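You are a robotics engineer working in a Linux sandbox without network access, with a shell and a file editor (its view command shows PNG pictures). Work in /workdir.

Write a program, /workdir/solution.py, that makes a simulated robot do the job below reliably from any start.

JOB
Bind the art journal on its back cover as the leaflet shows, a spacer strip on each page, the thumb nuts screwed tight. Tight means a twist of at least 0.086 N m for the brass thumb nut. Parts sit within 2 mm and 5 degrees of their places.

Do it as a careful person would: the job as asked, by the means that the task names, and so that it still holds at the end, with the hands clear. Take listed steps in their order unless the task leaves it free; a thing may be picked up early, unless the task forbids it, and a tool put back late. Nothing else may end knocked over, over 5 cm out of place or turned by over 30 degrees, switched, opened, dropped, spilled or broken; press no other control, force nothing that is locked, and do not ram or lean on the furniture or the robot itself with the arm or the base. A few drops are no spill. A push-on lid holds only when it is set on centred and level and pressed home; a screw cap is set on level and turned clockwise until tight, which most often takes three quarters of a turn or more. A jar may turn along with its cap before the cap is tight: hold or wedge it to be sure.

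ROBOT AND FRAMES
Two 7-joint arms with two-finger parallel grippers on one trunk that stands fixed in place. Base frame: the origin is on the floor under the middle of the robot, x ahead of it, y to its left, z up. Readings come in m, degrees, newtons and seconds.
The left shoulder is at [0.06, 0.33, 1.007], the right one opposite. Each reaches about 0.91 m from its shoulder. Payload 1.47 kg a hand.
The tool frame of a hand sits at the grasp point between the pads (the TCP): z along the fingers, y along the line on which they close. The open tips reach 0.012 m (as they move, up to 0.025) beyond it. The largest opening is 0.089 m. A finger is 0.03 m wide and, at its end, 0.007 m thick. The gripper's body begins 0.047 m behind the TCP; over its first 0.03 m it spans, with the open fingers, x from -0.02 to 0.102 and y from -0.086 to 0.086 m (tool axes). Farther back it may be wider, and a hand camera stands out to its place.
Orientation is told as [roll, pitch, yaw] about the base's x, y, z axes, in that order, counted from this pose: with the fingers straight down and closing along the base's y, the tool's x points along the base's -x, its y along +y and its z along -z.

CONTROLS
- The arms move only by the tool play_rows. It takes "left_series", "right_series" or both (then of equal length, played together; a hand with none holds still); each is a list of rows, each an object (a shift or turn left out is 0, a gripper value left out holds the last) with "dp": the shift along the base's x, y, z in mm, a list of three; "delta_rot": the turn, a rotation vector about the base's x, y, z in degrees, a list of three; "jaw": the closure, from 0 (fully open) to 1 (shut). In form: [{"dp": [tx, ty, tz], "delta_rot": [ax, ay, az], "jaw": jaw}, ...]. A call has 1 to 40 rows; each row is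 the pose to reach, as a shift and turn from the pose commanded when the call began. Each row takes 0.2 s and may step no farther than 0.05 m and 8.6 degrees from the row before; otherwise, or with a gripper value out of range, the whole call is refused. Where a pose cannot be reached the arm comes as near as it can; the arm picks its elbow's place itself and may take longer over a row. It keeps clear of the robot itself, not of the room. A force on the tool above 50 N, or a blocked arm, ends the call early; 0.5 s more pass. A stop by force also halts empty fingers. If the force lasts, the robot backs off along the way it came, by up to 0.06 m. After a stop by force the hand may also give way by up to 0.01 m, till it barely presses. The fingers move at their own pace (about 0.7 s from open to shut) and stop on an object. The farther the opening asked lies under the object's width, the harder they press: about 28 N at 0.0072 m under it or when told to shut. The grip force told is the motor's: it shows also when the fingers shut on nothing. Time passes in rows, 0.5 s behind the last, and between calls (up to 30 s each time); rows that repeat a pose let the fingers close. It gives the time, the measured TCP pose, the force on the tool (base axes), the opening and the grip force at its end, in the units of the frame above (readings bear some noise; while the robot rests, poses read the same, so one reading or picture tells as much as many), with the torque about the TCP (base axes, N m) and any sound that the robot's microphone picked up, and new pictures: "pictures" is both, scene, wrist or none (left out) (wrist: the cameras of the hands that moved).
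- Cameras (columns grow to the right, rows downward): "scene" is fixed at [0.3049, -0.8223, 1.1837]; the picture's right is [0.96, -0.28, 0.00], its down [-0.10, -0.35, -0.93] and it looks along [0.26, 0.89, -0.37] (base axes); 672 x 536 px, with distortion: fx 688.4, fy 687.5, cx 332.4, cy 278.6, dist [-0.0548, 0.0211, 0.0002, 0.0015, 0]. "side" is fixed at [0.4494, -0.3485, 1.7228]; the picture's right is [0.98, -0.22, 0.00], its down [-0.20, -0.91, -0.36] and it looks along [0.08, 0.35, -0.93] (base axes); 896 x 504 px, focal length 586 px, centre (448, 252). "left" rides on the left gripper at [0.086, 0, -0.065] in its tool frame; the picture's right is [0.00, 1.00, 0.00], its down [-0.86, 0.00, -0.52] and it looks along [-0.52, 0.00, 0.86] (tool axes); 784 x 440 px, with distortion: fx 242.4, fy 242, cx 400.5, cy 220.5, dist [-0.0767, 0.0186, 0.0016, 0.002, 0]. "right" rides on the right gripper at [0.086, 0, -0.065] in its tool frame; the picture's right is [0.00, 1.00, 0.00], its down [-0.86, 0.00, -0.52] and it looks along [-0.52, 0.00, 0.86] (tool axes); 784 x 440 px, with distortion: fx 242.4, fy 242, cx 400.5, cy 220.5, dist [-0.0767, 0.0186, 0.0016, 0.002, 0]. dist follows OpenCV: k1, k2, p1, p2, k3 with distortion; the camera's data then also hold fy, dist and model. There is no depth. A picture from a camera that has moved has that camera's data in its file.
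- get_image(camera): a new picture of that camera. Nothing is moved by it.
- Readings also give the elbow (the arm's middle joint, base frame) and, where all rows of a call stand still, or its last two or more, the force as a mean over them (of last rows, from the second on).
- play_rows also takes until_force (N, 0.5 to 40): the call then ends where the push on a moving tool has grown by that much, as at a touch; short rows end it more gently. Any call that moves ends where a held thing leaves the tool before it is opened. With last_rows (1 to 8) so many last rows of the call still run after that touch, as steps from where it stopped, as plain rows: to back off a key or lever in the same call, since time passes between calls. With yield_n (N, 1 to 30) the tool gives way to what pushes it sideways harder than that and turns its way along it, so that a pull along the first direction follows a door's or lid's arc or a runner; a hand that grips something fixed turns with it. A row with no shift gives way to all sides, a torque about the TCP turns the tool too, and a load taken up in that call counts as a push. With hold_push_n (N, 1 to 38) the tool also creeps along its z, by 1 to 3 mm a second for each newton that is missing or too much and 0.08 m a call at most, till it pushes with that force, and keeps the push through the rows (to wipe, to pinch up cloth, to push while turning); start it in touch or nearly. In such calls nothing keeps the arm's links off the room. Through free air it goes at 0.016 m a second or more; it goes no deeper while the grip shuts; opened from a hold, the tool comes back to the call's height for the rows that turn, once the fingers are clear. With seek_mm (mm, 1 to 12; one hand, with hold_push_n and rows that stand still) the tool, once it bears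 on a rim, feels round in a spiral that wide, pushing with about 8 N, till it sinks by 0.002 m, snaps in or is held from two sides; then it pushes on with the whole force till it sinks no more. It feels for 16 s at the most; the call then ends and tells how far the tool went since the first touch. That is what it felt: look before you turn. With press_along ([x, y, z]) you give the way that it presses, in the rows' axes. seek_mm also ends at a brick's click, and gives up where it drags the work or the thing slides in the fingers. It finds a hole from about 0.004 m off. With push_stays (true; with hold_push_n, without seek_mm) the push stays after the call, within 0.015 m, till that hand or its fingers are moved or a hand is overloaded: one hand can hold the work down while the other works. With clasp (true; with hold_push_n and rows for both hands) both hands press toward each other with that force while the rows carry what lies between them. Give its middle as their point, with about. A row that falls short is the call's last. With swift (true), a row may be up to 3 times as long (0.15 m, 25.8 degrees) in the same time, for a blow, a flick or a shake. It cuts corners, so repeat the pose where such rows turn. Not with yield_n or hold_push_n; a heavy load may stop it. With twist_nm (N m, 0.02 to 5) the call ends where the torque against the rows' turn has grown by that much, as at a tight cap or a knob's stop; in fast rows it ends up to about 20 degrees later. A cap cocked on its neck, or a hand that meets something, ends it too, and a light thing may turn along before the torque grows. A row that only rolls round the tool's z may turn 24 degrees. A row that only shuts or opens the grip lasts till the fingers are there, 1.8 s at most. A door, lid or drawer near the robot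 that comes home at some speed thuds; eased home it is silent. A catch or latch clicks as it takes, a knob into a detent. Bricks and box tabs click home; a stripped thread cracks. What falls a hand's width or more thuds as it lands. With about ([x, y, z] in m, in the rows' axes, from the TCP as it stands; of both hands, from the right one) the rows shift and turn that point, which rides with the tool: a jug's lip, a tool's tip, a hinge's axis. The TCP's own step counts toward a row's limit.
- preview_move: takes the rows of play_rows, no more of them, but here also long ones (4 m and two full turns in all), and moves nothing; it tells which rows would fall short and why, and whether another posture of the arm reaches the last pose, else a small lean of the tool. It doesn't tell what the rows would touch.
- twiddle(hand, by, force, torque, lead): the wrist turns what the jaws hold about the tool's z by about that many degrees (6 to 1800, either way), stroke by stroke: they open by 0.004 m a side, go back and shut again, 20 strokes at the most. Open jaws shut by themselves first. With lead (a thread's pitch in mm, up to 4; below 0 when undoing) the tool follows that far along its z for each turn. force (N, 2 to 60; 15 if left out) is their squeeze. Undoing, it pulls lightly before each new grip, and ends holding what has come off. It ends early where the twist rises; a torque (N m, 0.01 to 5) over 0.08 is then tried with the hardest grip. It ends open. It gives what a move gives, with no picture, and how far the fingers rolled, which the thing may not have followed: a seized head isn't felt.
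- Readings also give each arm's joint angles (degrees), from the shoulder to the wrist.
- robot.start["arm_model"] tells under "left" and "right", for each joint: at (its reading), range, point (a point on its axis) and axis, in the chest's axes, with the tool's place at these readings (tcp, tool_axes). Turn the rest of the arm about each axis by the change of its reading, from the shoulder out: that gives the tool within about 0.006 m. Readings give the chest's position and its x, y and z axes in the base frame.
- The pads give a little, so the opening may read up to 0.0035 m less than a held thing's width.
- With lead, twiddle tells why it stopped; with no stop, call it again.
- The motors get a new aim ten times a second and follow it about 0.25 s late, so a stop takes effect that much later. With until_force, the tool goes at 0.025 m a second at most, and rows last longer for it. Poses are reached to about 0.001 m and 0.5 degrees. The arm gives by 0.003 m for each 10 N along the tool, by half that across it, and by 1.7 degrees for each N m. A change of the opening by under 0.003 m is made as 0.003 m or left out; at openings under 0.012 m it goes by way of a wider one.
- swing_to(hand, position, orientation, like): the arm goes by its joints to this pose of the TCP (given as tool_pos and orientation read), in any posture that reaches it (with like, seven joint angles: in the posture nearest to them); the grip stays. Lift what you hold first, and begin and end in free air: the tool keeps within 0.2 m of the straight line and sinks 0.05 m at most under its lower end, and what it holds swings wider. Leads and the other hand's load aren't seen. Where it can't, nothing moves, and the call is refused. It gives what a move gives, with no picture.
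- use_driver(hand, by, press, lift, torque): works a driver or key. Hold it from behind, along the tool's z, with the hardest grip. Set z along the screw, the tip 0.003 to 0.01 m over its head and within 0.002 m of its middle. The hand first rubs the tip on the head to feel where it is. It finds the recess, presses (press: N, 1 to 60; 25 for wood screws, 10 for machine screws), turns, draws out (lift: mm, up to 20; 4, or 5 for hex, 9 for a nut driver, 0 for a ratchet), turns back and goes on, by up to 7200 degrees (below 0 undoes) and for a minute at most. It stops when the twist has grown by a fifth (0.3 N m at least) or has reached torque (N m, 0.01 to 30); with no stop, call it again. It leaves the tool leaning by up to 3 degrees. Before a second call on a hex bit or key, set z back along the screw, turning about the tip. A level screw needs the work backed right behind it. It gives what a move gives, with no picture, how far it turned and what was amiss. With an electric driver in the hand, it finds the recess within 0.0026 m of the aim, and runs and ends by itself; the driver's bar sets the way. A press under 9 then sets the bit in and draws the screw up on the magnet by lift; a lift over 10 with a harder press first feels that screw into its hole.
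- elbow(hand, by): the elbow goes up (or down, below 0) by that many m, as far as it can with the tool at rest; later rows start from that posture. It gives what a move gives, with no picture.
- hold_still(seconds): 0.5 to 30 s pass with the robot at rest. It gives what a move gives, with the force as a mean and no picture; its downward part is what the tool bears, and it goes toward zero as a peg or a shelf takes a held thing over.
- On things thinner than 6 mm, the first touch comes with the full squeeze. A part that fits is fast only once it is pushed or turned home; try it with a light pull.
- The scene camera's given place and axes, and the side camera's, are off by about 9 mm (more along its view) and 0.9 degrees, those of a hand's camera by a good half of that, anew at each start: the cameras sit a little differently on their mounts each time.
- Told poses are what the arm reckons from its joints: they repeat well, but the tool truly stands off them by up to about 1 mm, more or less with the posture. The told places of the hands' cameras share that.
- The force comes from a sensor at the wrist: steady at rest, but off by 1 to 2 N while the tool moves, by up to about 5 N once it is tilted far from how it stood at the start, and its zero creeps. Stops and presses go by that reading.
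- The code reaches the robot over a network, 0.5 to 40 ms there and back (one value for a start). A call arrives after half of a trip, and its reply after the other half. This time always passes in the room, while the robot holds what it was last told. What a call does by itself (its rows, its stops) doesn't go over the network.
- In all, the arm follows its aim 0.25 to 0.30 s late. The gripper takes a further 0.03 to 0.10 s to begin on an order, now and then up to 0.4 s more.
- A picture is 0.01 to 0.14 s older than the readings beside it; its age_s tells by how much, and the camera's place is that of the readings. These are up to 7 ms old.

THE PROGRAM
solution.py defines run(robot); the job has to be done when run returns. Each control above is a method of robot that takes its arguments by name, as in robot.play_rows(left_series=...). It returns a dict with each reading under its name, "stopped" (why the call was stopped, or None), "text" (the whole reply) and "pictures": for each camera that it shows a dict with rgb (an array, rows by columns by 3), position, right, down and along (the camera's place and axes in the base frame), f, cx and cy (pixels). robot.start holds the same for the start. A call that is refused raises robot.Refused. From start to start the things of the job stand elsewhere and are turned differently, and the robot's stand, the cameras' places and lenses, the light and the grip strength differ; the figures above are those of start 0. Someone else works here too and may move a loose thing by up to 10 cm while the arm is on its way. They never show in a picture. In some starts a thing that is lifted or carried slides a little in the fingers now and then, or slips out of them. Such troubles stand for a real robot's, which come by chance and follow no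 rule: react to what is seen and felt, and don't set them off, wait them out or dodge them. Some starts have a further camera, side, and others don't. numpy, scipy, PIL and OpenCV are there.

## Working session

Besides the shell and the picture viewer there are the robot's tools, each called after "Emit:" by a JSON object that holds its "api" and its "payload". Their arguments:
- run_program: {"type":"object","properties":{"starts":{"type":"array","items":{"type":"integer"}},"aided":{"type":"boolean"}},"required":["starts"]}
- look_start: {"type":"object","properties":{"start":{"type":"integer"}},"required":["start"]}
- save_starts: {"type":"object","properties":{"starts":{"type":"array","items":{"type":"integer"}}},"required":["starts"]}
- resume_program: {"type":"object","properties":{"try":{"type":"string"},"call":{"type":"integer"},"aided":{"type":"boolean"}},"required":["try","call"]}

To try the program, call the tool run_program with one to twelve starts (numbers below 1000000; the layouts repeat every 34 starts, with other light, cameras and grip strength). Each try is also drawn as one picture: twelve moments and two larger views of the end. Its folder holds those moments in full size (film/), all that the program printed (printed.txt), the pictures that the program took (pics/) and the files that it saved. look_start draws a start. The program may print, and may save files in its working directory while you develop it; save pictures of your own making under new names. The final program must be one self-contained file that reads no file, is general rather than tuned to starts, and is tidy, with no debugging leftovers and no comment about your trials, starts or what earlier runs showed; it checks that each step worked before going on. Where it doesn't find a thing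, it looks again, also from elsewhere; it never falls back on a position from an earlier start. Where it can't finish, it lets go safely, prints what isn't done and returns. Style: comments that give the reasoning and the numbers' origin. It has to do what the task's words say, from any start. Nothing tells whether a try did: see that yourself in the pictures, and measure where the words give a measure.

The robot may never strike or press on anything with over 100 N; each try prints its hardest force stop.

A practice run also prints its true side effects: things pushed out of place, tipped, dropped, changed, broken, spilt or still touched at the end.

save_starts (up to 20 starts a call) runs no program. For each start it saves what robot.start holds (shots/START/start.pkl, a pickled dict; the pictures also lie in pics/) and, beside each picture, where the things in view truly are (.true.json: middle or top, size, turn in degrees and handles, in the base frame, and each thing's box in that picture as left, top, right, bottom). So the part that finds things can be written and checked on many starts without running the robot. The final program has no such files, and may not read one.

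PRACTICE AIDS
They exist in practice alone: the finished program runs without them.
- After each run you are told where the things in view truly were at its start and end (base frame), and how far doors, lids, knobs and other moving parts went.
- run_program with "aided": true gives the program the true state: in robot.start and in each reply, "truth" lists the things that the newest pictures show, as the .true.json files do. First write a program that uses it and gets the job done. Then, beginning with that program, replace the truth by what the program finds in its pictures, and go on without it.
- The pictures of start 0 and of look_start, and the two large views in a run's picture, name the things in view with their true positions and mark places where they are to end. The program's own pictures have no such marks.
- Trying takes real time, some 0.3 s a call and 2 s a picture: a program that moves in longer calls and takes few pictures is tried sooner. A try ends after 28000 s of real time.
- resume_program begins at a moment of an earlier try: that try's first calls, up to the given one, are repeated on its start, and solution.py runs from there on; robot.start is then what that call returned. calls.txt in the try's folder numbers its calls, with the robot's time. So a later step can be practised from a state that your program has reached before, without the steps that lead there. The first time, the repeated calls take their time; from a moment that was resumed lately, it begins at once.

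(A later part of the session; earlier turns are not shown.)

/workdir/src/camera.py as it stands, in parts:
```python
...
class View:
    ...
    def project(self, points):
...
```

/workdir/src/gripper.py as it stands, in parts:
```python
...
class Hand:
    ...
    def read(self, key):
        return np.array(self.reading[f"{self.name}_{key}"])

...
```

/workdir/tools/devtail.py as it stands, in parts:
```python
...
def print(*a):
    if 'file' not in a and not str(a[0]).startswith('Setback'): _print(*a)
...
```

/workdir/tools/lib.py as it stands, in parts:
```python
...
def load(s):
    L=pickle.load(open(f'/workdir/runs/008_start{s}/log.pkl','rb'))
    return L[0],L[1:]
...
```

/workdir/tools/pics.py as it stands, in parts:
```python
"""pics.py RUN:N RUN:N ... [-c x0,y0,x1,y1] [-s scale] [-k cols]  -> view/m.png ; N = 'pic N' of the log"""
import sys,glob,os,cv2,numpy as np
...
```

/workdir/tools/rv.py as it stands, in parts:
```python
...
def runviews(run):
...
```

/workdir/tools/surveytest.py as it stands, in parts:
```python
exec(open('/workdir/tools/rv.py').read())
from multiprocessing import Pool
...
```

```bash
cd /workdir; cat tools/lg.sh; grep -B16 "XQ 0.42" runs/016_start5/log.txt | cut -c1-150; grep -B28 "XQ 0.2 " runs/016_start2/log.txt | cut -c1-130 | grep -v left | head -30
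```

```text
#!/bin/bash
# lg.sh RUN PATTERN [n-th match] [lines]
f=$(ls -d /workdir/runs/${1/s/_start})/log.txt; n=$(grep -n -- "$2" $f | sed -n "${3:-1}p" | cut -d: -f1)
tail -n +$((n-${5:-0})) $f | head -${4:-40} | sed 's/stopped in row//; s/ (\(right\|left\) hand)//; s/: the force on the tool changed by as much as.*/ force/; s/ tip (-\?0.[0-4] -\?0.[0-4])//g; s/ cpu.*//; s/  */ /g' | cut -c1-${W:-160}
  #931 t1642 r n2  (717.4 -82.8 809.2) F(-0.1 -0.6 -0.1) Tz-0.01 w27.5  
DONE thumb nut 9
    stroke 0.0 (np.int64(90), 200)
  #932 t1642 r n2  (717.2 -83.3 839.1) F(-0.1 -0.6 -0.8) Tz0.00 w27.5  
  #933 t1644 r n2  (717.2 -83.0 839.2) F(0.0 -0.6 -0.1) Tz0.00 w27.5  
  #934 t1646 r n8 until=5 (717.8 -82.4 809.5) F(0.0 -0.6 0.1) Tz0.00 w27.5  
  #935 t1647 r n2  (717.8 -82.4 809.7) F(-0.3 -0.7 0.3) Tz0.02 w17.1  
  #936 t1650 r n8 twist=0.2 (717.7 -82.6 809.7) F(-0.5 -0.5 -0.2) Tz0.10 w18.0  
XQ 0.2 False 74.0
  #937 t1652 r n8 twist=0.24 (717.8 -82.7 809.8) F(-0.1 -0.7 -0.4) Tz0.13 w17.1  
XQ 0.24 False 58.0
  #938 t1654 r n8 twist=0.28 (717.4 -82.6 809.6) F(0.9 0.6 -0.2) Tz0.07 w18.0  
XQ 0.28 False 42.1
  #939 t1656 r n8 twist=0.34 (717.2 -83.1 809.9) F(-0.2 -0.7 -0.1) Tz0.15 w17.7  
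XQ 0.34 False 26.1
  #940 t1658 r n8 twist=0.42 (717.5 -83.1 810.2) F(0.2 -0.2 0.1) Tz0.08 w18.0  
XQ 0.42 False 10.1
  #1204 t1888 l n2  (668.0 66.8 813.3) F(-0.9 1.5 -0.4) Tz0.08 w18.1  
  #1205 t1894 l n25 twist=0.18 (667.9 66.5 812.8) F(-3.0 2.1 3.6) Tz0.07 w18.1  
  #1206 t1895 l n2  (667.8 66.5 812.8) F(-0.7 1.2 -0.8) Tz0.07 w28.0  
  #1207 t1901 l n26  (668.4 66.3 813.2) F(-0.2 1.0 -0.1) Tz0.07 w28.0  
  #1208 t1902 l n2  (668.3 66.4 813.1) F(-1.2 2.0 0.0) Tz0.09 w17.6  
  #1209 t1908 l n25 twist=0.18 (667.9 66.4 812.7) F(-0.4 1.1 2.3) Tz0.08 w17.6  
  #1210 t1909 l n2  (668.1 66.5 811.9) F(-0.3 1.0 -0.5) Tz0.07 w27.6  
  #1211 t1914 l n25  (668.2 66.4 813.1) F(-0.5 0.6 -0.4) Tz0.08 w27.6  
  #1212 t1916 l n2  (668.2 66.5 813.2) F(-0.9 1.3 -0.1) Tz0.09 w18.1  
  #1213 t1921 l n25 twist=0.18 (667.9 66.5 812.7) F(-0.2 1.5 2.1) Tz0.09 w18.1  
  #1214 t1922 l n2  (668.1 66.4 811.8) F(0.0 0.9 -0.5) Tz0.08 w28.0  
  #1215 t1928 l n26  (667.9 65.9 812.5) F(-0.5 0.8 -0.8) Tz0.07 w28.0  
  #1216 t1929 l n2  (668.5 67.2 812.4) F(-0.2 0.9 -0.6) Tz0.08 w18.1  
  #1217 t1934 l n25 twist=0.18 (667.4 66.7 812.2) F(-0.8 1.4 -0.5) Tz0.07 w18.1  
  #1218 t1936 l n2  (667.4 66.8 812.2) F(-0.6 1.2 -1.0) Tz0.08 w28.0  
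  #1219 t1942 l n26  (668.3 66.6 813.0) F(-0.4 1.0 -0.3) Tz0.07 w28.0  
  #1220 t1943 l n2  (668.3 66.7 812.9) F(-0.8 1.2 -0.6) Tz0.08 w17.6  
  #1221 t1948 l n25 twist=0.18 (667.8 66.2 812.5) F(-0.2 1.1 0.5) Tz0.03 w17.6 STOP the torque grew by the a 
  #1222 t1949 l n8 twist=0.18 (667.8 66.3 812.5) F(-0.4 0.8 -0.4) Tz0.05 w17.6 STOP the torque grew by the a 
  #1223 t1950 l n8 twist=0.18 (667.9 66.5 812.5) F(-0.5 1.1 -0.4) Tz0.04 w17.6 STOP the torque grew by the a 
  #1224 t1951 l n2  (667.9 66.5 812.5) F(-0.3 0.9 -0.7) Tz0.07 w27.6  
DONE thumb nut 10
    stroke 0.0 (np.int64(40), 200)
  #1225 t1952 l n2  (667.6 66.8 836.7) F(0.0 0.8 -0.5) Tz0.08 w27.6  
  #1226 t1957 l n21  (668.6 67.1 835.4) F(0.0 0.8 -0.8) Tz0.08 w27.6  
  #1227 t1958 l n6 until=5 (668.4 66.8 812.7) F(-0.6 0.9 -0.4) Tz0.08 w27.6  
  #1228 t1960 l n2  (668.4 66.7 812.9) F(-0.7 0.7 -0.3) Tz0.07 w18.1  
  #1229 t1962 l n8 twist=0.2 (668.1 66.6 812.8) F(-0.4 1.2 -1.0) Tz0.06 w17.6 STOP the torque grew by the a 
XQ 0.2 True 25.8
```

```bash
cd /workdir; f(){ grep -m$2 -B$3 "was not gripped" runs/$1/log.txt | tail -$(($3+1)) | cut -c1-150; echo ....; }; f 016_start22 1 13; f 016_start22 3 10;  f 016_start2 1 10; f 016_start2 2 10; f 016_start16 1 10
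```

```text
    fit blue page 1 (633.7 92.5 761.4) yaw -89.8 tip (0.4 1.0) sup (0.96 0.95 0.79 0.96) b0.05  TRUE (634 92) z (760 765) yaw -90.0 tilt 0
    fit blue page 1 (633.7 92.5 761.4) yaw -89.8 tip (0.4 1.0) sup (0.95 0.94 0.79 0.96) b0.04  TRUE (634 92) z (760 765) yaw -90.0 tilt 0
  #81 t130 l n2  (633.5 92.2 807.1) F(0.1 0.5 0.3) Tz0.00 w68.9  
  #83 pic 23 left
    fit blue page 2 (633.7 92.6 761.3) yaw -89.8 tip (0.4 0.4) sup (0.95 0.95 0.81 0.97) b0.07  TRUE (634 92) z (760 765) yaw -90.0 tilt 0
    fit blue page 2 (633.7 92.6 761.3) yaw -89.8 tip (0.4 0.4) sup (0.94 0.96 0.83 0.96) b0.07  TRUE (634 92) z (760 765) yaw -90.0 tilt 0
  #84 t133 l n6 until=5 (633.4 92.6 790.6) F(0.0 0.1 0.3) Tz0.00 w68.9  
  #85 t134 l n2  (633.3 92.4 790.5) F(0.0 0.3 0.2) Tz0.00 w60.0  
  #86 t136 l n7 until=3 (633.8 92.6 780.9) F(0.1 0.3 0.3) Tz0.00 w60.0  
    left 0.4
  #87 t137 l n1  (633.4 92.6 784.0) F(0.0 0.2 0.1) Tz0.00 w60.0  
  #88 t138 l n2  (633.4 91.4 786.1) F(-1.7 -0.1 6.0) Tz-0.02 w0.0  
  #89 t140 l n2  (633.5 91.2 786.2) F(0.0 0.3 0.2) Tz0.00 w68.3  
!! SETBACK the blue page was not gripped
....
  #127 pic 33 left
    fit blue page 2 (642.5 92.4 761.2) yaw -89.7 tip (0.3 0.4) sup (0.93 0.95 0.86 0.95) b0.06  TRUE (643 92) z (760 765) yaw -90.0 tilt 0
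    fit blue page 2 (642.5 92.3 761.3) yaw -89.7 tip (0.4 0.3) sup (0.93 0.94 0.86 0.95) b0.06  TRUE (643 92) z (760 765) yaw -90.0 tilt 0
  #128 t205 l n6 until=5 (642.8 82.4 791.4) F(-0.3 0.0 0.4) Tz0.01 w68.9  
  #129 t206 l n2  (642.9 82.4 791.4) F(-0.6 0.1 0.1) Tz0.01 w60.0  
  #130 t208 l n8 until=3 (643.1 82.2 780.7) F(-0.4 0.5 0.3) Tz0.01 w60.0  
    left 0.3
  #131 t209 l n1  (642.7 82.0 784.1) F(-0.7 0.5 0.1) Tz0.01 w60.0  
  #132 t211 l n2  (635.9 80.7 787.3) F(-19.1 4.6 12.6) Tz-0.29 w18.0  
  #133 t214 l n2  (635.9 81.1 786.8) F(-0.2 0.4 0.3) Tz0.01 w69.2  
!! SETBACK the blue page was not gripped
....
  #142 pic 35 left
    fit spacer strip 2 (650.3 35.3 765.1) yaw -90.1 tip (0.3 -0.1) sup (0.72 0.71 0.38 0.77) b0.03  TRUE (650 35) z (762 769) yaw -90.0 tilt 15
    fit spacer strip 2 (650.3 35.3 765.1) yaw -90.1 tip (0.3 -0.1) sup (0.72 0.71 0.38 0.77) b0.03  TRUE (650 35) z (762 769) yaw -90.0 tilt 15
  #143 t213 l n5 until=5 (650.4 35.2 797.6) F(0.0 0.3 -0.3) Tz-0.01 w28.4  
  #144 t214 l n2  (650.3 35.2 797.6) F(0.2 0.3 -0.3) Tz-0.01 w19.6  
  #145 t216 l n7 until=3 (649.9 35.2 787.7) F(-0.3 0.1 0.9) Tz-0.02 w19.6  
    left 0.4
  #146 t217 l n1  (649.8 35.1 789.7) F(-0.2 0.2 -0.2) Tz-0.01 w19.6  
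  #147 t218 l n2  (649.8 35.4 789.9) F(0.0 0.1 0.8) Tz0.00 w0.0  
  #148 t220 l n2  (650.2 35.2 790.0) F(0.1 0.2 0.2) Tz-0.01 w28.8  
!! SETBACK the spacer strip was not gripped
....
  #251 pic 58 right
    fit yellow page 2 (630.5 -112.6 749.2) yaw -90.0 tip (-0.1 -0.6) sup (0.97 1.00 1.00 1.00) b0.06  TRUE (631 -111) z (749 754) yaw -90.0 tilt 0
    fit yellow page 2 (630.5 -112.6 749.2) yaw -90.0 tip (-0.1 -0.6) sup (0.97 1.00 1.00 1.00) b0.06  TRUE (631 -111) z (749 754) yaw -90.0 tilt 0
  #252 t370 r n6 until=5 (630.7 -112.6 776.5) F(-0.2 0.2 0.1) Tz-0.01 w68.7  
  #253 t371 r n2  (630.7 -112.6 776.5) F(-0.3 0.1 0.1) Tz-0.01 w60.1  
  #254 t373 r n6 until=3 (630.6 -112.7 769.1) F(0.5 -0.2 1.0) Tz0.00 w60.1  
    left 0.7
  #255 t374 r n1  (630.3 -112.6 771.2) F(-0.2 0.0 -0.1) Tz-0.02 w60.1  
  #256 t375 r n2  (631.0 -112.1 774.6) F(-1.2 0.6 6.0) Tz-0.02 w0.0  
  #257 t378 r n2  (630.9 -112.5 774.5) F(-0.1 0.0 0.0) Tz-0.02 w68.7  
!! SETBACK the yellow page was not gripped
....
  #502 pic 121 left
    fit pink page 1 (682.2 161.9 751.4) yaw -90.8 tip (0.3 -2.1) sup (1.00 1.00 0.86 1.00) b0.02  TRUE (683 162) z (749 758) yaw -91.0 tilt 3
    fit pink page 1 (682.2 161.9 751.4) yaw -90.8 tip (0.3 -2.1) sup (1.00 1.00 0.89 1.00) b0.01  TRUE (683 162) z (749 758) yaw -91.0 tilt 3
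  #503 t848 l n2  (682.1 162.2 793.5) F(-0.1 0.0 -1.1) Tz-0.01 w68.9  
  #505 pic 122 left
    fit pink page 2 (682.1 161.8 751.5) yaw -90.8 tip (0.4 -2.6) sup (0.99 1.00 0.99 1.00) b0.03  TRUE (683 162) z (749 758) yaw -91.0 tilt 3
    fit pink page 2 (682.1 161.8 751.6) yaw -90.8 tip (0.4 -2.6) sup (1.00 1.00 0.96 1.00) b0.03  TRUE (683 162) z (749 758) yaw -91.0 tilt 3
  #506 t852 l n8 until=5 (682.5 161.8 772.9) F(0.2 0.0 -0.9) Tz-0.01 w68.9  
  #507 t853 l n2  (683.4 161.9 776.0) F(-0.2 0.2 4.6) Tz0.00 w0.0  
  #508 t855 l n2  (683.3 161.9 775.8) F(-0.1 -0.1 -0.9) Tz-0.01 w68.9  
!! SETBACK the pink page was not gripped
....
```

```bash
cd /workdir; cat > tools/slips.py <<'E'
import pickle,glob,sys,numpy as np
for d in sorted(glob.glob('/workdir/runs/0*/rec.pkl')):
    if len(sys.argv)>1 and not any(a in d for a in sys.argv[1:]): continue
    R=pickle.load(open(d,'rb'));g={};out=[];n=0;gf=[]
    for i,(name,kw,r) in enumerate(R):
        if name!='play_rows': continue
        h='left' if 'left_series' in kw else 'right';rows=kw[h+'_series'];j=rows[0].get('jaw')
        p=np.array(r[h+'_tool_pos']);w=r[h+'_gripper_width']
        if j==1 and w>.01: g[h]=(r['time'],p,w);n+=1;gf.append(r[h+'_gripper_force'])
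        elif j is not None: g.pop(h,None)
        if r['stopped'] and 'left the tool' in r['stopped'] and h in g:
            out.append('   #%d w%.0f dt %.0f d(%s) rows %d %s %s'%(i,g[h][2]*1000,r['time']-g[h][0],' '.join('%.0f'%x for x in (p-g[h][1])*1000),len(rows),r['stopped'][:18],[k for k in kw if 'series' not in k]));g.pop(h)
    print(d.split('/')[3],'grips',n,'force %.1f'%np.median(gf) if gf else '');[print(o) for o in out]
E
python3 tools/slips.py
```

```text
009_start0 grips 8 force 27.8
   #346 w55 dt 1 d(-1 1 21) rows 5 stopped in row 3 ( []
009_start22 grips 3 force 21.1
009_start5 grips 1 force 23.8
   #53 w55 dt 4 d(106 -236 60) rows 7 stopped in row 7 ( []
010_start0 grips 1 force 27.1
010_start1 grips 1 force 28.1
010_start22 grips 1 force 21.6
011_start13 grips 8 force 27.9
011_start14 grips 8 force 27.9
011_start2 grips 8 force 28.0
011_start3 grips 8 force 27.8
011_start39 grips 8 force 28.1
011_start4 grips 8 force 20.9
011_start48 grips 8 force 25.9
011_start5 grips 8 force 23.9
011_start6 grips 8 force 23.0
   #128 w19 dt 4 d(103 257 59) rows 8 stopped in row 8 ( []
011_start7 grips 8 force 27.8
012_start0 grips 11 force 27.8
012_start1 grips 11 force 27.7
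012_start19 grips 0 
012_start22 grips 2 force 21.0
012_start5 grips 36 force 23.9
012_start6 grips 1 force 22.8
013_start0 grips 0 
013_start19 grips 0 
013_start5 grips 0 
014_start11 grips 14 force 27.9
   #338 w19 dt 4 d(53 118 64) rows 8 stopped in row 4 ( []
014_start17 grips 41 force 27.8
014_start19 grips 0 
014_start22 grips 5 force 21.0
014_start23 grips 6 force 27.1
014_start5 grips 1 force 23.8
   #55 w55 dt 4 d(106 -236 64) rows 7 stopped in row 7 ( []
014_start6 grips 36 force 22.9
014_start8 grips 13 force 27.9
   #161 w55 dt 4 d(-42 -163 63) rows 7 stopped in row 5 ( []
   #412 w55 dt 155 d(-1 -0 64) rows 7 stopped in row 7 ( []
   #483 w55 dt 4 d(83 -192 62) rows 7 stopped in row 6 ( []
015_start11 grips 7 force 27.6
   #1254 w15 dt 283 d(12 4 21) rows 40 stopped in row 38  ['until_force']
015_start17 grips 3 force 28.2
015_start22 grips 6 force 20.6
   #195 w55 dt 443 d(107 -236 62) rows 1 stopped in row 1 ( []
   #215 w52 dt 3 d(-68 152 52) rows 7 stopped in row 5 ( []
   #237 w51 dt 1 d(-1 1 52) rows 5 stopped in row 5 ( []
015_start5 grips 3 force 23.7
   #133 w55 dt 274 d(108 -237 11) rows 2 stopped in row 2 ( ['hold_push_n', 'seek_mm', 'press_along']
015_start6 grips 7 force 23.0
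   #119 w55 dt 228 d(105 -234 25) rows 3 stopped in row 3 ( ['until_force']
015_start8 grips 5 force 27.9
016_start11 grips 38 force 27.8
   #952 w18 dt 2 d(1 -0 64) rows 5 stopped in row 5 ( []
016_start16 grips 28 force 21.9
   #187 w55 dt 8 d(-89 336 20) rows 4 stopped in row 4 ( []
   #956 w18 dt 2 d(0 0 69) rows 5 stopped in row 5 ( []
016_start2 grips 44 force 27.9
   #738 w58 dt 4 d(91 -21 62) rows 18 stopped in row 7 ( []
   #916 w18 dt 3 d(19 50 63) rows 12 stopped in row 5 ( []
016_start22 grips 17 force 20.8
016_start5 grips 28 force 23.7
   #789 w18 dt 2 d(0 -1 63) rows 5 stopped in row 5 ( []
016_start7 grips 48 force 28.0
```

```bash
cd /workdir; python3 tools/ev.py 016s7 | cut -c1-900; grep -n "PRESSED\|did not go over\|not go down\|DONE" runs/016_start7/log.txt | tail -22 | tr '\n' ';'
```

```text
1 blue p :  R0 DROP13/13 [p19 2 0 z79 t-2,22 T65-96 t23] PRESSED
2 spacer :  R0
3 XX yel :  R0 DROP11/14 [p31 -18 -37 z67 t-0,1 T65-71 t0] R4 NOGRIP; [p36 -12 -37 z67 t-0,1 T65-71 t0] R0 NOGRIP; [p41 -10 -40 z67 t0,-1 T65-71 t0] R-12 LAID R0 bookX [p48 -11 0 z62 t-0,7 TERR16 60-65 t0] NOPOSTS; LAID R0 bookX [p56 -11 1 z62 t-0,8 TERR16 60-65 t0] NOPOSTS; LAID R0 bookX [none] NOPOSTS; LAID R0 bookX [p72 -11 1 z62 t-0,7 TERR16 60-65 t0] NOPOSTS; LAID
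4 spacer :  R0 bookX [p80 -11 1 z62 t-0,7 TERR16 60-65 t0] NOPOSTS; LAID R0 bookX [none] NOPOSTS; LAID R0 bookX [p96 -11 1 z62 t0,-6 TERR16 60-65 t0] NOPOSTS; LAID R0 bookX [p104 -11 1 z62 t-0,8 TERR16 60-65 t0] NOPOSTS; LAID R0
5 green  :  L12 DROP19/19 [p121 5 1 z67 t0,4 T65-75 t5] PRESSED
6 XX spa :  R0 SLIP; R0 DROP4/8 [p128 -43 38 z50 t0,0 T49-52 t0] - NOREACH; [p131 -43 38 z50 t0,0 T49-52 t0] - NOREACH; [p134 -43 38 z50 t-0,0 T49-52 t0] - NOREACH; [p137 -43 38 z50 t0,0 T49-52 t0] - NOREACH; [p140 -43 38 z50 t-0,0 T49-52 t0] - NOREACH;
7 pink p :  R0 DROP3/12 [p147 -13 177 z55 t-5,1 T49-66 t5] L4 LAID R0 sk sk sk
8 XX spa :  R0 sk sk sk bookX NOTFLAT; [p164 24 1 z88 t-0,-0 T87-90 t0] sk sk sk sk NODOWN; SLIP; [p167 24 2 z88 t-0,0 T87-90 t1] sk sk sk sk NODOWN; SLIP; [p170 24 2 z88 t-0,-0 T87-90 t0] sk sk sk sk NODOWN; SLIP;
9 front  :  R0 DROP13/19 [p177 -14 -76 z70 t-16,6 T49-91 t16] R0 LAID R0 OTHERWISE; R0 sk sk sk
10 washer :  R0 DROP11/11 [p192 25 -41 z82 t-0,-0 T80-83 t1]
11 washer :  R0 DROP17/17 [p199 24 42 z82 t-0,0 T80-83 t1]
12 thumb  :  R0 DROP4/4 [p206 25 -41 z93 t-0,0 T92-04 t0]
13 thumb  :  R0 DROP5/5 [p213 24 43 z93 t-0,-0 T92-04 t0]
92:DONE blue page 1;129:DONE spacer strip 2;305:!! SETBACK the yellow page did not go over the posts;375:!! SETBACK the yellow page did not go over the posts;451:!! SETBACK the yellow page did not go over the posts;521:!! SETBACK the yellow page did not go over the posts;592:!! SETBACK the spacer strip did not go over the posts;668:!! SETBACK the spacer strip did not go over the posts;738:!! SETBACK the spacer strip did not go over the posts;808:!! SETBACK the spacer strip did not go over the posts;854:DONE spacer strip 3;902:    PRESSED;903:DONE green page 4;1151:DONE pink page 5;1228:!! SETBACK the spacer strip does not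 go down the posts;1265:!! SETBACK the spacer strip does not go down the posts;1302:!! SETBACK the spacer strip does not go down the posts;1417:DONE front cover 6;1464:DONE washer 7;1518:DONE washer 8;1555:DONE thumb nut 9;1639:DONE thumb nut 10;
```

```bash
cd /workdir; grep -m1 -B42 "did not go over" runs/016_start16/log.txt | cut -c1-140 | sed 's/stopped in row//; s/ tip (-\?0.[0-4] -\?0.[0-4])//g' | uniq -w 60 | head -40
```

```text
  #76 pic 20 left
  #77 t128 l n12  (697.5 24.5 827.2) F(-0.5 -0.1 0.0) Tz-0.01 w88.4  
  #79 pic 21 left
    fit blue page 2 (698.2 25.1 760.8) yaw -90.3 tip (0.1 0.5) sup (0.83 0.92 0.81 0.57) b0.00  TRUE (698 25) z (760 765) yaw -90.0 tilt 0
    book True (697.7 25.1 757.8) yaw -90.3  TRUE (698 25) z (757 795) yaw -90.0 tilt 0
  #80 t131 l n1  (697.7 24.6 837.5) F(0.1 0.2 -0.1) Tz-0.01 w88.4  
  #81 t134 l n12  (576.6 101.1 837.4) F(-0.1 -0.1 0.2) Tz-0.01 w29.1  
  #83 pic 22 left
    fit spacer strip 1 (577.6 100.1 757.9) yaw -90.2 sup (0.93 0.97 1.00 0.99) b-0.04  TRUE (578 101) z (757 760) yaw -90.0 t
  #84 t136 l n3  (577.6 100.6 796.2) F(-0.2 0.1 -0.2) Tz0.00 w29.1  
  #86 pic 23 left
    fit spacer strip 2 (577.6 100.0 757.4) yaw -90.2 tip (-0.5 0.0) sup (0.81 0.89 1.00 0.99) b-0.03  TRUE (578 101) z (757 760) yaw -90.0 t
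    fit spacer strip 2 (577.6 100.0 757.5) yaw -90.2 tip (-0.5 0.0) sup (0.83 0.89 1.00 0.99) b-0.03  TRUE (578 101) z (757 760) yaw -90.0 t
  #87 t139 l n6 until=5 (577.8 100.5 778.8) F(-0.4 0.1 0.0) Tz0.01 w29.1  
  #88 t140 l n2  (577.8 100.5 778.8) F(-0.3 0.1 -0.1) Tz0.00 w14.8  
  #89 t142 l n4  (577.3 101.2 837.4) F(-0.3 0.1 -0.1) Tz-0.01 w14.8  
  #90 t144 l n8  (716.3 25.3 837.8) F(0.1 -0.3 0.0) Tz0.00 w14.8  
  #92 pic 24 left
    fit spacer strip 1 (715.6 25.6 815.4) yaw -90.4 tip (4.2 0.3) sup (0.80 0.98 0.96 0.83) b-0.00  TRUE (716 26) z (810 822) yaw -90.0 tilt
    held vs grip (-0.6 -0.7 -0.9) yaw -0.2 tip (4.1 0.1) seat (716.7 25.0 763.1) yaw -90.3
  #93 t148 l n2  (715.9 24.1 822.1) F(-0.2 0.1 0.0) Tz-0.02 w14.8  
  #94 t149 l n24 until=3 (716.0 24.5 820.5) F(-0.3 0.4 -0.1) Tz-0.01 w14.8  
    left 35.3
  #95 t150 l n1  (715.6 26.7 820.5) F(-0.3 0.1 -0.3) Tz-0.01 w14.8  
  #96 t151 l n24 until=3 (715.1 26.8 819.0) F(-0.6 0.3 0.9) Tz-0.01 w14.8 STOP the force on the tool ch 
    left 33.8
  #97 t152 l n1  (715.2 26.8 819.1) F(-0.7 0.3 0.3) Tz-0.02 w14.8  
  #98 t154 l n23 until=3 (715.5 26.0 819.1) F(-0.6 0.3 0.7) Tz-0.02 w14.8 STOP the force on the tool ch 
    left 33.9
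  #99 t154 l n1  (715.6 26.0 819.1) F(-0.5 0.1 0.4) Tz-0.02 w14.8  
  #100 t156 l n23 until=3 (716.1 26.1 819.1) F(-0.1 0.1 0.4) Tz0.01 w14.8 STOP the force on the tool ch 
    left 33.9
  #101 t158 l n1  (712.9 22.0 820.3) F(-0.2 0.2 -0.1) Tz0.00 w14.8  
  #102 t158 l n24 until=3 (712.9 22.0 820.5) F(-0.2 0.2 -0.4) Tz0.00 w14.8  
    left 35.3
  #103 t159 l n1  (713.1 23.2 820.3) F(-0.2 0.4 -0.5) Tz0.00 w14.8  
  #104 t160 l n24 until=3 (713.6 23.4 819.1) F(-0.1 0.2 0.1) Tz0.00 w14.8 STOP the force on the tool ch 
    left 33.9
  #105 t161 l n1  (713.6 24.3 819.7) F(-0.5 -0.2 -0.1) Tz-0.03 w14.8  
  #106 t163 l n24 until=3 (714.3 23.8 819.1) F(-0.5 -0.1 0.7) Tz-0.01 w14.8 STOP the force on the tool ch 
```

```bash
cd /workdir; python3 - <<'E'
import pickle
R=pickle.load(open('runs/016_start16/rec.pkl','rb'))
for i in (93,94,96):
    n,kw,r=R[i]; print(i,r['stopped'],'|',[l[:260] for l in r['text'].split('\n') if not l.startswith(('right','chest','left_wrist','left_grip'))]); print(kw['left_series'][0],kw['left_series'][-1])
E
sed -n 1152,1228p runs/016_start7/log.txt | cut -c1-150 | sed 's/stopped in row//; s/ tip (-\?0.[0-4] -\?0.[0-4])//g; s/STOP the force.*/FSTOP/' | uniq -w 60 | grep -v "lean\|pic " | tail -52
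```

```text
93 None | ['time: 147.6', 'left_tool_pos: [0.7159, 0.0241, 0.8221]', 'left_orientation: [-0.5, 0.2, 89.7]', 'left_joint angles: [31.4, 76.9, -36.6, 21.8, 35.6, 84.9, -71.6]', 'left_elbow: [0.3279, 0.2029, 1.0321]', "left joints allow a turn about the tool's z of: [0.0, 0.0]"]
{'dp': [np.float64(0.4100247043788974), np.float64(-1.0378912837049301), np.float64(-8.365546383984901)], 'delta_rot': [np.float64(2.0845653573578073), np.float64(0.04635661262078197), np.float64(0.07033239367065086)]} {'dp': [np.float64(0.8200494087577948), np.float64(-2.075782567409857), np.float64(-16.731092767969802)], 'delta_rot': [np.float64(4.169182205978035), np.float64(0.09012003785392968), np.float64(0.14080018309021586)]}
94 None | ['time: 148.6', 'left_tool_pos: [0.716, 0.0245, 0.8205]', 'left_orientation: [-0.4, 0.2, 89.7]', 'left_joint angles: [31.4, 76.9, -36.3, 22.0, 35.4, 84.8, -71.6]', 'left_elbow: [0.3279, 0.2029, 1.0321]', 'left hand out of reach, approached as far as the arm can: row 2 (row 2: the arm is stretched; short by 0.003 m and 0.0 degrees)', "left joints allow a turn about the tool's z of: [110.0, -250.0]"]
{'dp': [np.float64(0.008308001196111192), np.float64(-0.003844491932438604), np.float64(-1.4936654695816287)], 'delta_rot': [np.float64(0.0018018484136513632), np.float64(0.0030163731450772494), np.float64(0.0008449063589580215)]} {'dp': [np.float64(0.1993920287061135), np.float64(-0.09226780637852303), np.float64(-35.847971269958975)], 'delta_rot': [np.float64(0.04325661966945466), np.float64(0.07238563641273467), np.float64(0.020277734469645304)]}
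96 stopped in row 5 (left hand): the force on the tool changed by as much as was asked; the commanded pose now lies on the row's line, as far along as the tool got | ['time: 151.4', 'left_tool_pos: [0.7151, 0.0268, 0.819]', 'left_orientation: [-0.1, 0.0, 89.7]', 'left_joint angles: [30.7, 75.9, -30.5, 23.2, 29.7, 83.9, -71.1]', 'left_elbow: [0.327, 0.2019, 1.035]', "left joints allow a turn about the tool's z of: [100.0, -250.0]", "stopped in row 5 (left hand): the force on the tool changed by as much as was asked; the commanded pose now lies on the row's line, as far along as the tool got"]
{'dp': [np.float64(0.03948200478431918), np.float64(-0.02787796772975304), np.float64(-1.4788285449931493)], 'delta_rot': [np.float64(-0.005309781423499866), np.float64(0.010022499381890674), np.float64(0.001349731086275073)]} {'dp': [np.float64(0.9475681148244375), np.float64(-0.6690712255140868), np.float64(-35.491885079835804)], 'delta_rot': [np.float64(-0.12737007054134925), np.float64(0.24057420036703525), np.float64(0.03239382865175394)]}
    fit spacer strip 1 (672.0 -124.4 815.5) yaw 90.3 sup (0.94 0.99 1.00 0.95) b0.06  TRUE (672 -123) z (815 819) yaw -90.0 tilt 2
    held vs grip (-0.4 -0.1 -0.8) yaw -0.0 seat (672.1 -124.0 776.2) yaw -89.6
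  #801 t1255 r n2  (672.1 -124.3 822.6) F(-0.8 -0.3 0.3) Tz0.02 w14.8  
  #802 t1258 r n17 until=3 (672.1 -124.2 808.6) F(-0.5 -0.2 1.5) Tz0.00 w14.8 FSTOP
    left 11.2
  #803 t1259 r n1  (672.2 -124.2 808.5) F(-0.8 -0.4 2.4) Tz0.00 w14.8  
  #804 t1260 r n8 until=3 (672.4 -124.1 808.3) F(-0.9 0.0 1.4) Tz-0.01 w14.8 FSTOP
    left 10.9
    SEEK
  #805 t1261 r n1  (672.0 -124.0 808.2) F(0.4 -0.8 2.2) Tz0.04 w14.8  
  #806 t1262 r n7 until=3 (671.9 -124.0 808.2) F(-0.1 -0.6 1.6) Tz0.02 w14.8 FSTOP
    left 10.8
    SEEK
  #807 t1263 r n1  (672.0 -124.0 808.2) F(-0.1 -0.6 2.7) Tz0.00 w14.8  
  #808 t1264 r n7 until=3 (671.9 -124.0 808.2) F(-0.4 -0.3 1.5) Tz0.00 w14.8 FSTOP
    left 10.8
    SEEK
  #809 t1265 r n2  (671.9 -124.0 808.2) F(0.0 -0.4 0.6) Tz0.01 w26.8  
  #810 t1266 r n2  (671.9 -123.7 837.5) F(-0.2 -0.6 0.2) Tz0.02 w26.8  
  #811 t1267 r n1  (672.0 -123.7 837.6) F(-0.3 -0.5 0.7) Tz0.01 w88.7  
  #814 t1271 r n12  (653.1 -124.4 827.0) F(-0.1 -0.6 0.2) Tz0.02 w88.7  
    fit pink page 2 (654.0 -124.3 773.5) yaw -89.4 tip (-0.0 -1.0) sup (0.66 0.75 0.85 0.99) b0.20  TRUE (654 -124) z (772 778) yaw -89.0 tilt 0
    fit spacer strip 2 (673.0 -123.7 774.1) yaw -89.4 sup (0.28 0.74 0.33 0.05) b-0.03  TRUE (672 -124) z (765 768) yaw -90.0 tilt 0
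    book False (653.1 -124.2 760.3) yaw -89.6  TRUE (653 -124) z (757 795) yaw -90.0 tilt 0
!! SETBACK the spacer strip does not show flat on the book
  #817 t1276 r n12  (672.5 -123.6 847.8) F(-0.1 -0.6 0.9) Tz0.01 w88.7  
  #820 t1280 r n12  (672.2 -124.3 847.1) F(-0.1 -0.7 0.9) Tz0.01 w88.7  
  #823 t1284 r n12  (671.6 -123.8 847.5) F(-0.4 -0.4 0.8) Tz0.01 w88.7  
    fit spacer strip 3 (672.2 -123.9 788.3) yaw -89.7 tip (-0.4 -1.2) sup (0.89 0.91 0.95 0.95) b-0.05  TRUE (672 -123) z (787 790) yaw -90.0 tilt 0
    fit spacer strip 3 (672.3 -123.9 788.3) yaw -89.7 tip (-0.5 -0.0) sup (0.88 0.91 0.95 0.95) b-0.03  TRUE (672 -123) z (787 790) yaw -90.0 tilt 0
    ASTRAY spacer strip (672.3 -123.9 788.3) yaw -89.7 tip (-0.5 -0.0) TRUE (672 -123) z (787 790) yaw -90.0 tilt 0
  #826 t1291 r n1  (671.9 -123.8 837.6) F(0.0 -0.4 0.7) Tz0.01 w0.8  
  #827 t1292 r n1  (672.2 -123.5 831.6) F(-0.5 -0.1 0.8) Tz0.01 w1.1  
  #828 t1295 r n21 until=3 (672.5 -123.5 814.3) F(-0.1 -0.6 0.9) Tz0.00 w0.4 FSTOP
    left 13.1
  #829 t1296 r n1  (672.5 -123.6 814.0) F(-0.6 -0.7 2.7) Tz0.01 w0.0  
  #830 t1297 r n9 until=3 (672.6 -123.6 814.1) F(-0.9 -0.6 1.8) Tz0.01 w0.0 FSTOP
    left 12.9
    SEEK
  #831 t1298 r n1  (672.8 -123.6 814.0) F(-0.1 -0.7 2.8) Tz0.01 w0.0  
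  #832 t1299 r n9 until=3 (672.7 -123.7 814.1) F(-1.0 -0.1 2.0) Tz0.00 w0.0 FSTOP
    left 12.9
    SEEK
  #833 t1300 r n1  (672.9 -123.6 814.0) F(-0.4 -0.1 2.8) Tz0.01 w0.0  
  #834 t1301 r n9 until=3 (672.8 -123.6 814.1) F(-0.9 -0.3 1.9) Tz0.01 w0.0 FSTOP
    left 12.9
    SEEK
  #835 t1302 r n1  (672.9 -123.6 814.0) F(-0.5 0.0 2.6) Tz0.00 w0.0  
  #836 t1303 r n9 until=3 (672.5 -123.7 814.1) F(-0.6 -0.6 1.6) Tz0.01 w0.0 FSTOP
    left 12.9
    SEEK
!! SETBACK the spacer strip does not go down the posts
```

```bash
cd /workdir; cat tools/pics.py | head -30; cat tools/rv.py; cat > /tmp/n.py <<'E'
exec(open('tools/rv.py').read())
import cv2
rows=[]
for run,pics in (('016_start16',(233,234,235,238,239)),('016_start16',(262,263,264,281,283)),('016_start11',(250,251,252,255,303)),('016_start11',(210,211,212,215,216))):
    g=runviews(run);row=[]
    for p in pics:
        v=g(p);T=[t for t in v.truth if 'nut' in t['name']]
        T=sorted(T,key=lambda t:np.linalg.norm(np.array(t['centre'])-v.origin))
        if not T: row.append(np.zeros((240,240,3),np.uint8));continue
        t=T[0];u=v.project(np.array(t['centre'])).round().astype(int);im=cv2.copyMakeBorder(v.rgb,40,40,40,40,cv2.BORDER_CONSTANT)
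        u=np.clip(u,(0,0),(783,439));c=cv2.resize(im[u[1]+10:u[1]+70,u[0]+10:u[0]+70],(240,240),interpolation=cv2.INTER_CUBIC);cv2.putText(c,'%d t%s'%(p,t['tilt']),(2,14),0,.5,(255,0,0),1);row.append(c)
    rows.append(np.hstack(row))
cv2.imwrite('view/m.png',np.vstack(rows)[...,::-1])
E
python3 /tmp/n.py
```

```text
"""pics.py RUN:N RUN:N ... [-c x0,y0,x1,y1] [-s scale] [-k cols]  -> view/m.png ; N = 'pic N' of the log"""
import sys,glob,os,cv2,numpy as np
a=sys.argv[1:];o={'-c':'200,40,600,380','-s':'1.2','-k':'2'};items=[]
while a:
    x=a.pop(0)
    if x in o: o[x]=a.pop(0)
    else: items.append(x)
x0,y0,x1,y1=map(int,o['-c'].split(','));ims=[]
for it in items:
    r,ns=it.split(':');d=glob.glob(f'/workdir/runs/{r.replace("s","_start")}')[0]
    F=[f for f in sorted(glob.glob(d+'/pics/*.png'),key=lambda f:int(os.path.basename(f).split('_')[0])) if not os.path.basename(f).startswith('000_')]
    for n in ns.split(','):
        im=cv2.imread(F[int(n)-1])[y0:y1,x0:x1];im=(255*(im/255.)**.75).astype(np.uint8)
        im=cv2.resize(im,None,fx=float(o['-s']),fy=float(o['-s']),interpolation=cv2.INTER_CUBIC);cv2.putText(im,f'{r}:{n}',(3,12),0,.45,(255,255,255));ims.append(im)
k=int(o['-k']);ims+=[ims[0]*0]*(-len(ims)%k)
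cv2.imwrite('/workdir/view/m.png',np.vstack([np.hstack(ims[i:i+k]) for i in range(0,len(ims),k)]))
exec(open('/workdir/tools/lib.py').read());sys.path.insert(0,'/workdir/tools')
from replay import load_run,pixels
import re
def runviews(run):
    R=load_run(run);d=glob.glob(f'/workdir/runs/{run}')[0];out=[];st=None
    for n,kw,r in R[1:]:
        if n=='get_image': out.append((kw['camera'],st,r))
        else: st=r
    M={}
    ms=re.findall(r"mount \('\((.*?)\)'",open(d+'/log.txt').read())
    for h,m in zip(('right','left'),ms): M[h]=np.array([float(x) for x in m.split()])/1000
    Bd={}
    def get(i):
        cam,st,r=out[i-1];v=mkview(pixels(r)['pictures'][cam],M[cam],st,cam);v.truth=r.get('truth');v.board=Bd.get(cam);return v
    V=[get(i) for i in range(1,13)]
    for c in('left','right'): Bd[c]=np.median([v.find_board_tint() for v in V if v.cam==c],axis=0)
    get.n=len(out)
    return get
def f(v,k=1000,d=1): return '('+' '.join('%.*f'%(d,x*k) for x in np.ravel(v))+')'
def pz(p): return f(p[:3,3])+' yaw %.1f tip %s'%(azimuth(p[:3,0]),f(np.degrees(np.arcsin(p[2,:2])),1))
```

View /workdir/view/m.png

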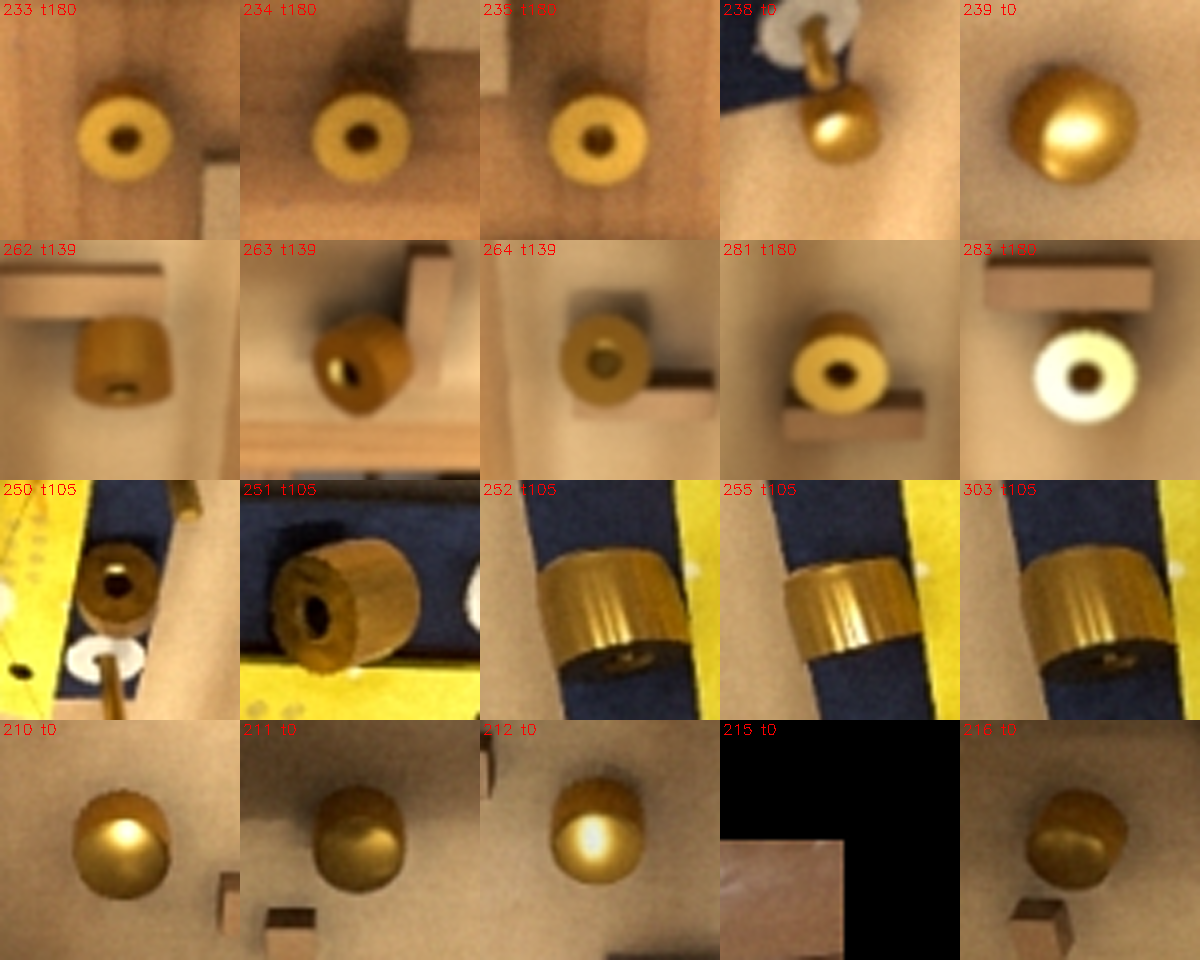

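```bash
cd /workdir
cp -r src src_v3; cat tools/plantest.py; cat tools/ed.py; cat tools/build.py; sed -n 1,80p tools/mock.py
```

```text
exec(open('/workdir/tools/lib.py').read())
sys.path.insert(0,'/workdir/tools');from lay import layout
class Rb: pass
info,V=views(0);M=mounts();b0=shift(info['B']-[0,0,.003]);spots=np.vstack([M[0,n][1] for n in('left','right')])
R0=Room(V,b0,find_leaflet(spots,b0));L0=invert(b0)@R0.leaflet
def world(s):
    B,nuts,g=layout(s);rb=Rb();rb.start=pickle.load(open(f'/workdir/shots/{s}/start.pkl','rb'))
    hands=[Hand(rb,'right'),Hand(rb,'left')]
    import copy;R=copy.copy(R0);R.bench=shift(*B,.757);R.leaflet=R.bench@L0
    P=lambda k,x,y,z=0:Part(k,R.bench@shift(x/1e3,y/1e3,z)@turn(Z,-90))
    parts=[P(BACK,0,0),P(BLUE,-106,236),P(STRIP,-76,76),P(YELLOW,-22,-236),P(STRIP,-76,-76),P(GREEN,62,236),P(STRIP,-120,76),P(PINK,-22,236),P(STRIP,-120,-76),P(FRONT,62,-236),P(WASHER,-106,-205),P(WASHER,-106,-265)]+[Part(NUT,tpose(n)) for n in nuts]
    return hands,R,parts
if __name__=='__main__':
  for s in map(int,sys.argv[1:]):
    hands,R,parts=world(s);near=hands[1];z=.003;out=[];t0=time.time()
    for i,p in enumerate(parts[1:]):
        x=0 if not p.kind.round else POSTS[i%2]
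        seat=parts[0].pose@shift(x,BACK.spine-p.kind.spine,z)
        g=choose_grasp(hands,R,parts,p,seat,near)
        if g is None: out.append(p.kind.name[:3]+':NONE')
        else:
            near=g.hand;pose,raised=settle(R,R.heights(parts,p,.002),p,g.grip,g.facing)
            roll=np.degrees(np.arcsin(g.grip.pose[2,0]))
            out.append('%s:%s r%d'%(p.kind.name[:3],g.hand.name[0],round(roll))+(' o%d'%round(g.grip.offset*1e3) if abs(g.grip.offset)>1e-4 else '')+(' b%d>%d h%d'%(bearing_and_lean(pose)[0],bearing_and_lean(g.seat@turn(Z,g.facing)@g.grip.pose)[0],g.grip.handicap) if p.kind is NUT else '')+(' UP%.1f'%(raised*1e3) if raised>0 else ''))
        p.pose=seat
        if not p.kind.round or i==10: z+=p.kind.thick
    print(s,'|'.join(out),round(time.time()-t0))
def sub(f,a,b,n=1):
    s=open(f'/workdir/src/{f}.py').read();assert s.count(a)>=1,(f,a);open(f'/workdir/src/{f}.py','w').write(s.replace(a,b) if n==0 else s.replace(a,b,n))
def between(f,a,b,new):
    s=open(f'/workdir/src/{f}.py').read();i=s.index(a);j=s.index(b,i) if b else len(s);open(f'/workdir/src/{f}.py','w').write(s[:i]+new+s[j:])
import sys
parts=[open(f'/workdir/src/{f}.py').read().strip('\n') for f in('head','geometry','kit','gripper','camera','vision','survey','room','plan','job')]
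s='\n\n\n'.join(parts)+'\n'
if '--dev' in sys.argv: s+=open('/workdir/tools/devtail.py').read()
for a in sys.argv[1:]:
    if a.endswith('.py'): s+='\n\n'+open(a).read()
compile(s,'solution.py','exec');open('/workdir/solution.py','w').write(s);print(len(s.split('\n')),'lines')
exec(open('/workdir/tools/lib.py').read());_REPLAY=True
exec(open('/workdir/tools/devtail.py').read())
info,P=load(0);M=mounts();_,V=views(0)
class Mock:
    class Refused(Exception): pass
    def __init__(s):
        s.start=pickle.load(open('/workdir/shots/0/start.pkl','rb'));s.r={k:v for k,v in s.start.items() if k!='pictures'};s.T={n:toolpose(s.r,n) for n in('left','right')};s.w=0
    def play_rows(s,**kw):
        n='left' if 'left_series' in kw else 'right';T0=s.T[n];prev=T0
        assert 1<=len(kw[n+'_series'])<=40
        for row in kw[n+'_series']:
            T=turn(row['delta_rot'])@T0;T[:3,3]=T0[:3,3]+np.array(row['dp'])/1000
            assert distance(T,prev)<.05 and np.linalg.norm(turn_between(prev,T))<8.6,(distance(T,prev),turn_between(prev,T))
            prev=T
            if 'jaw' in row: s.r[n+'_gripper_width']=max((1-row['jaw'])*.089,s.w if row['jaw']==1 else 0)
        s.T[n]=T;s.r[n+'_tool_pos']=T[:3,3];s.r[n+'_orientation']=Rot.from_matrix((T@TOLD_ZERO)[:3,:3]).as_euler('xyz',degrees=True);s.r['text']='';s.r['time']+=.5+.2*len(kw[n+'_series'])
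        s.r['stopped']='twist' if 'twist_nm' in kw and np.random.rand()<.7 else None
        return dict(s.r)
    def swing_to(s,hand,position,orientation,like):
        s.r[hand+'_tool_pos']=position;s.r[hand+'_orientation']=orientation;s.T[hand]=toolpose(s.r,hand);s.r['stopped']=None;s.r['text']='';return dict(s.r)
    def hold_still(s,**kw): return dict(s.r)
    def get_image(s,camera): return {'pictures':{camera:s.start['pictures'][camera]}}
m=Mock()
Job.look_round_real=Job.look_round
def lr(self,hand,*a):
    Job.look_round_real(self,hand,*a);return [mkview(p,None) for p in P if p['cam']==hand.name]
Job.look_round=lr
def loc(self,part,views): m.w=as_gripped(part)[0].width
Job.locate=loc;Job.see_book=lambda s:np.random.rand()<.7
see_held=lambda v,g,p:Fit(p,0,0,0,0)
def astray(v,kind,around):
    return around@shift(0,0,.02)@turn(Z,np.random.rand()*360)@turn(X,0 if kind is NUT else 20)
see_astray=astray;spine_side=lambda v,k,p:p
_s=Hand.sink
def sink(h,pose):
    _s(h,pose);who=sys._getframe(1).f_code.co_name
    if who=='press_home': return .005
    if who=='set_on': return .006
    if who=='thread': return float(np.random.choice([.04,.02,.003]))
    if who=='press_spine': return .02
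    if who=='rub_down': return .008 if h.opening==.01 else .002
    return .001
Hand.sink=sink
for a in sys.argv[1:]: exec(open(a).read())
np.random.seed(1)
run(m)
```

```bash
cd /workdir; python3 tools/plantest.py 0 5 11 23 17 25 | tee /tmp/plan_before.txt
```

```text
0 blu:l r0|spa:l r0|yel:r r0|spa:r r0|gre:l r0 o-20|spa:l r0|pin:l r0|spa:l r0|fro:r r0 o-20|was:r r0|was:r r0|thu:r r-4 b164>120 h13 UP0.4|thu:r r0 b91>120 h0 7
5 blu:r r0|spa:r r0|yel:r r0|spa:r r0|gre:l r28 o-10|spa:r r0|pin:r r20|spa:r r0|fro:r r0 o-20|was:r r0|was:r r0|thu:r r0 b-1>120 h13|thu:r r16 b53>105 h17 UP3.5 7
11 blu:l r24|spa:l r40|yel:r r36|spa:l r40|gre:NONE|spa:l r40|pin:l r24|spa:l r40|fro:NONE|was:l r20|was:l r24|thu:r r16 b87>59 h23 UP1.8|thu:l r12 b-33>0 h12 UP2.0 7
23 blu:r r8|spa:r r20|yel:r r4|spa:r r20|gre:NONE|spa:r r20|pin:r r36 o-20|spa:r r20|fro:NONE|was:r r4|was:r r8|thu:r r4 b93>59 h5|thu:r r8 b45>45 h8 UP1.2 6
17 blu:r r4|spa:r r0|yel:r r0|spa:r r0|gre:l r16 o-10|spa:r r0|pin:l r20|spa:r r0|fro:r r0 o-20|was:r r0|was:r r4|thu:r r0 b86>120 h4|thu:r r16 b21>90 h18 UP2.6 6
25 blu:l r0|spa:l r4|yel:r r8|spa:l r4|gre:l r0 o-20|spa:l r4|pin:l r0|spa:l r4|fro:r r8 o-10|was:r r4|was:r r12|thu:r r20 b2>90 h28 UP2.1|thu:r r16 b96>60 h17 7
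```

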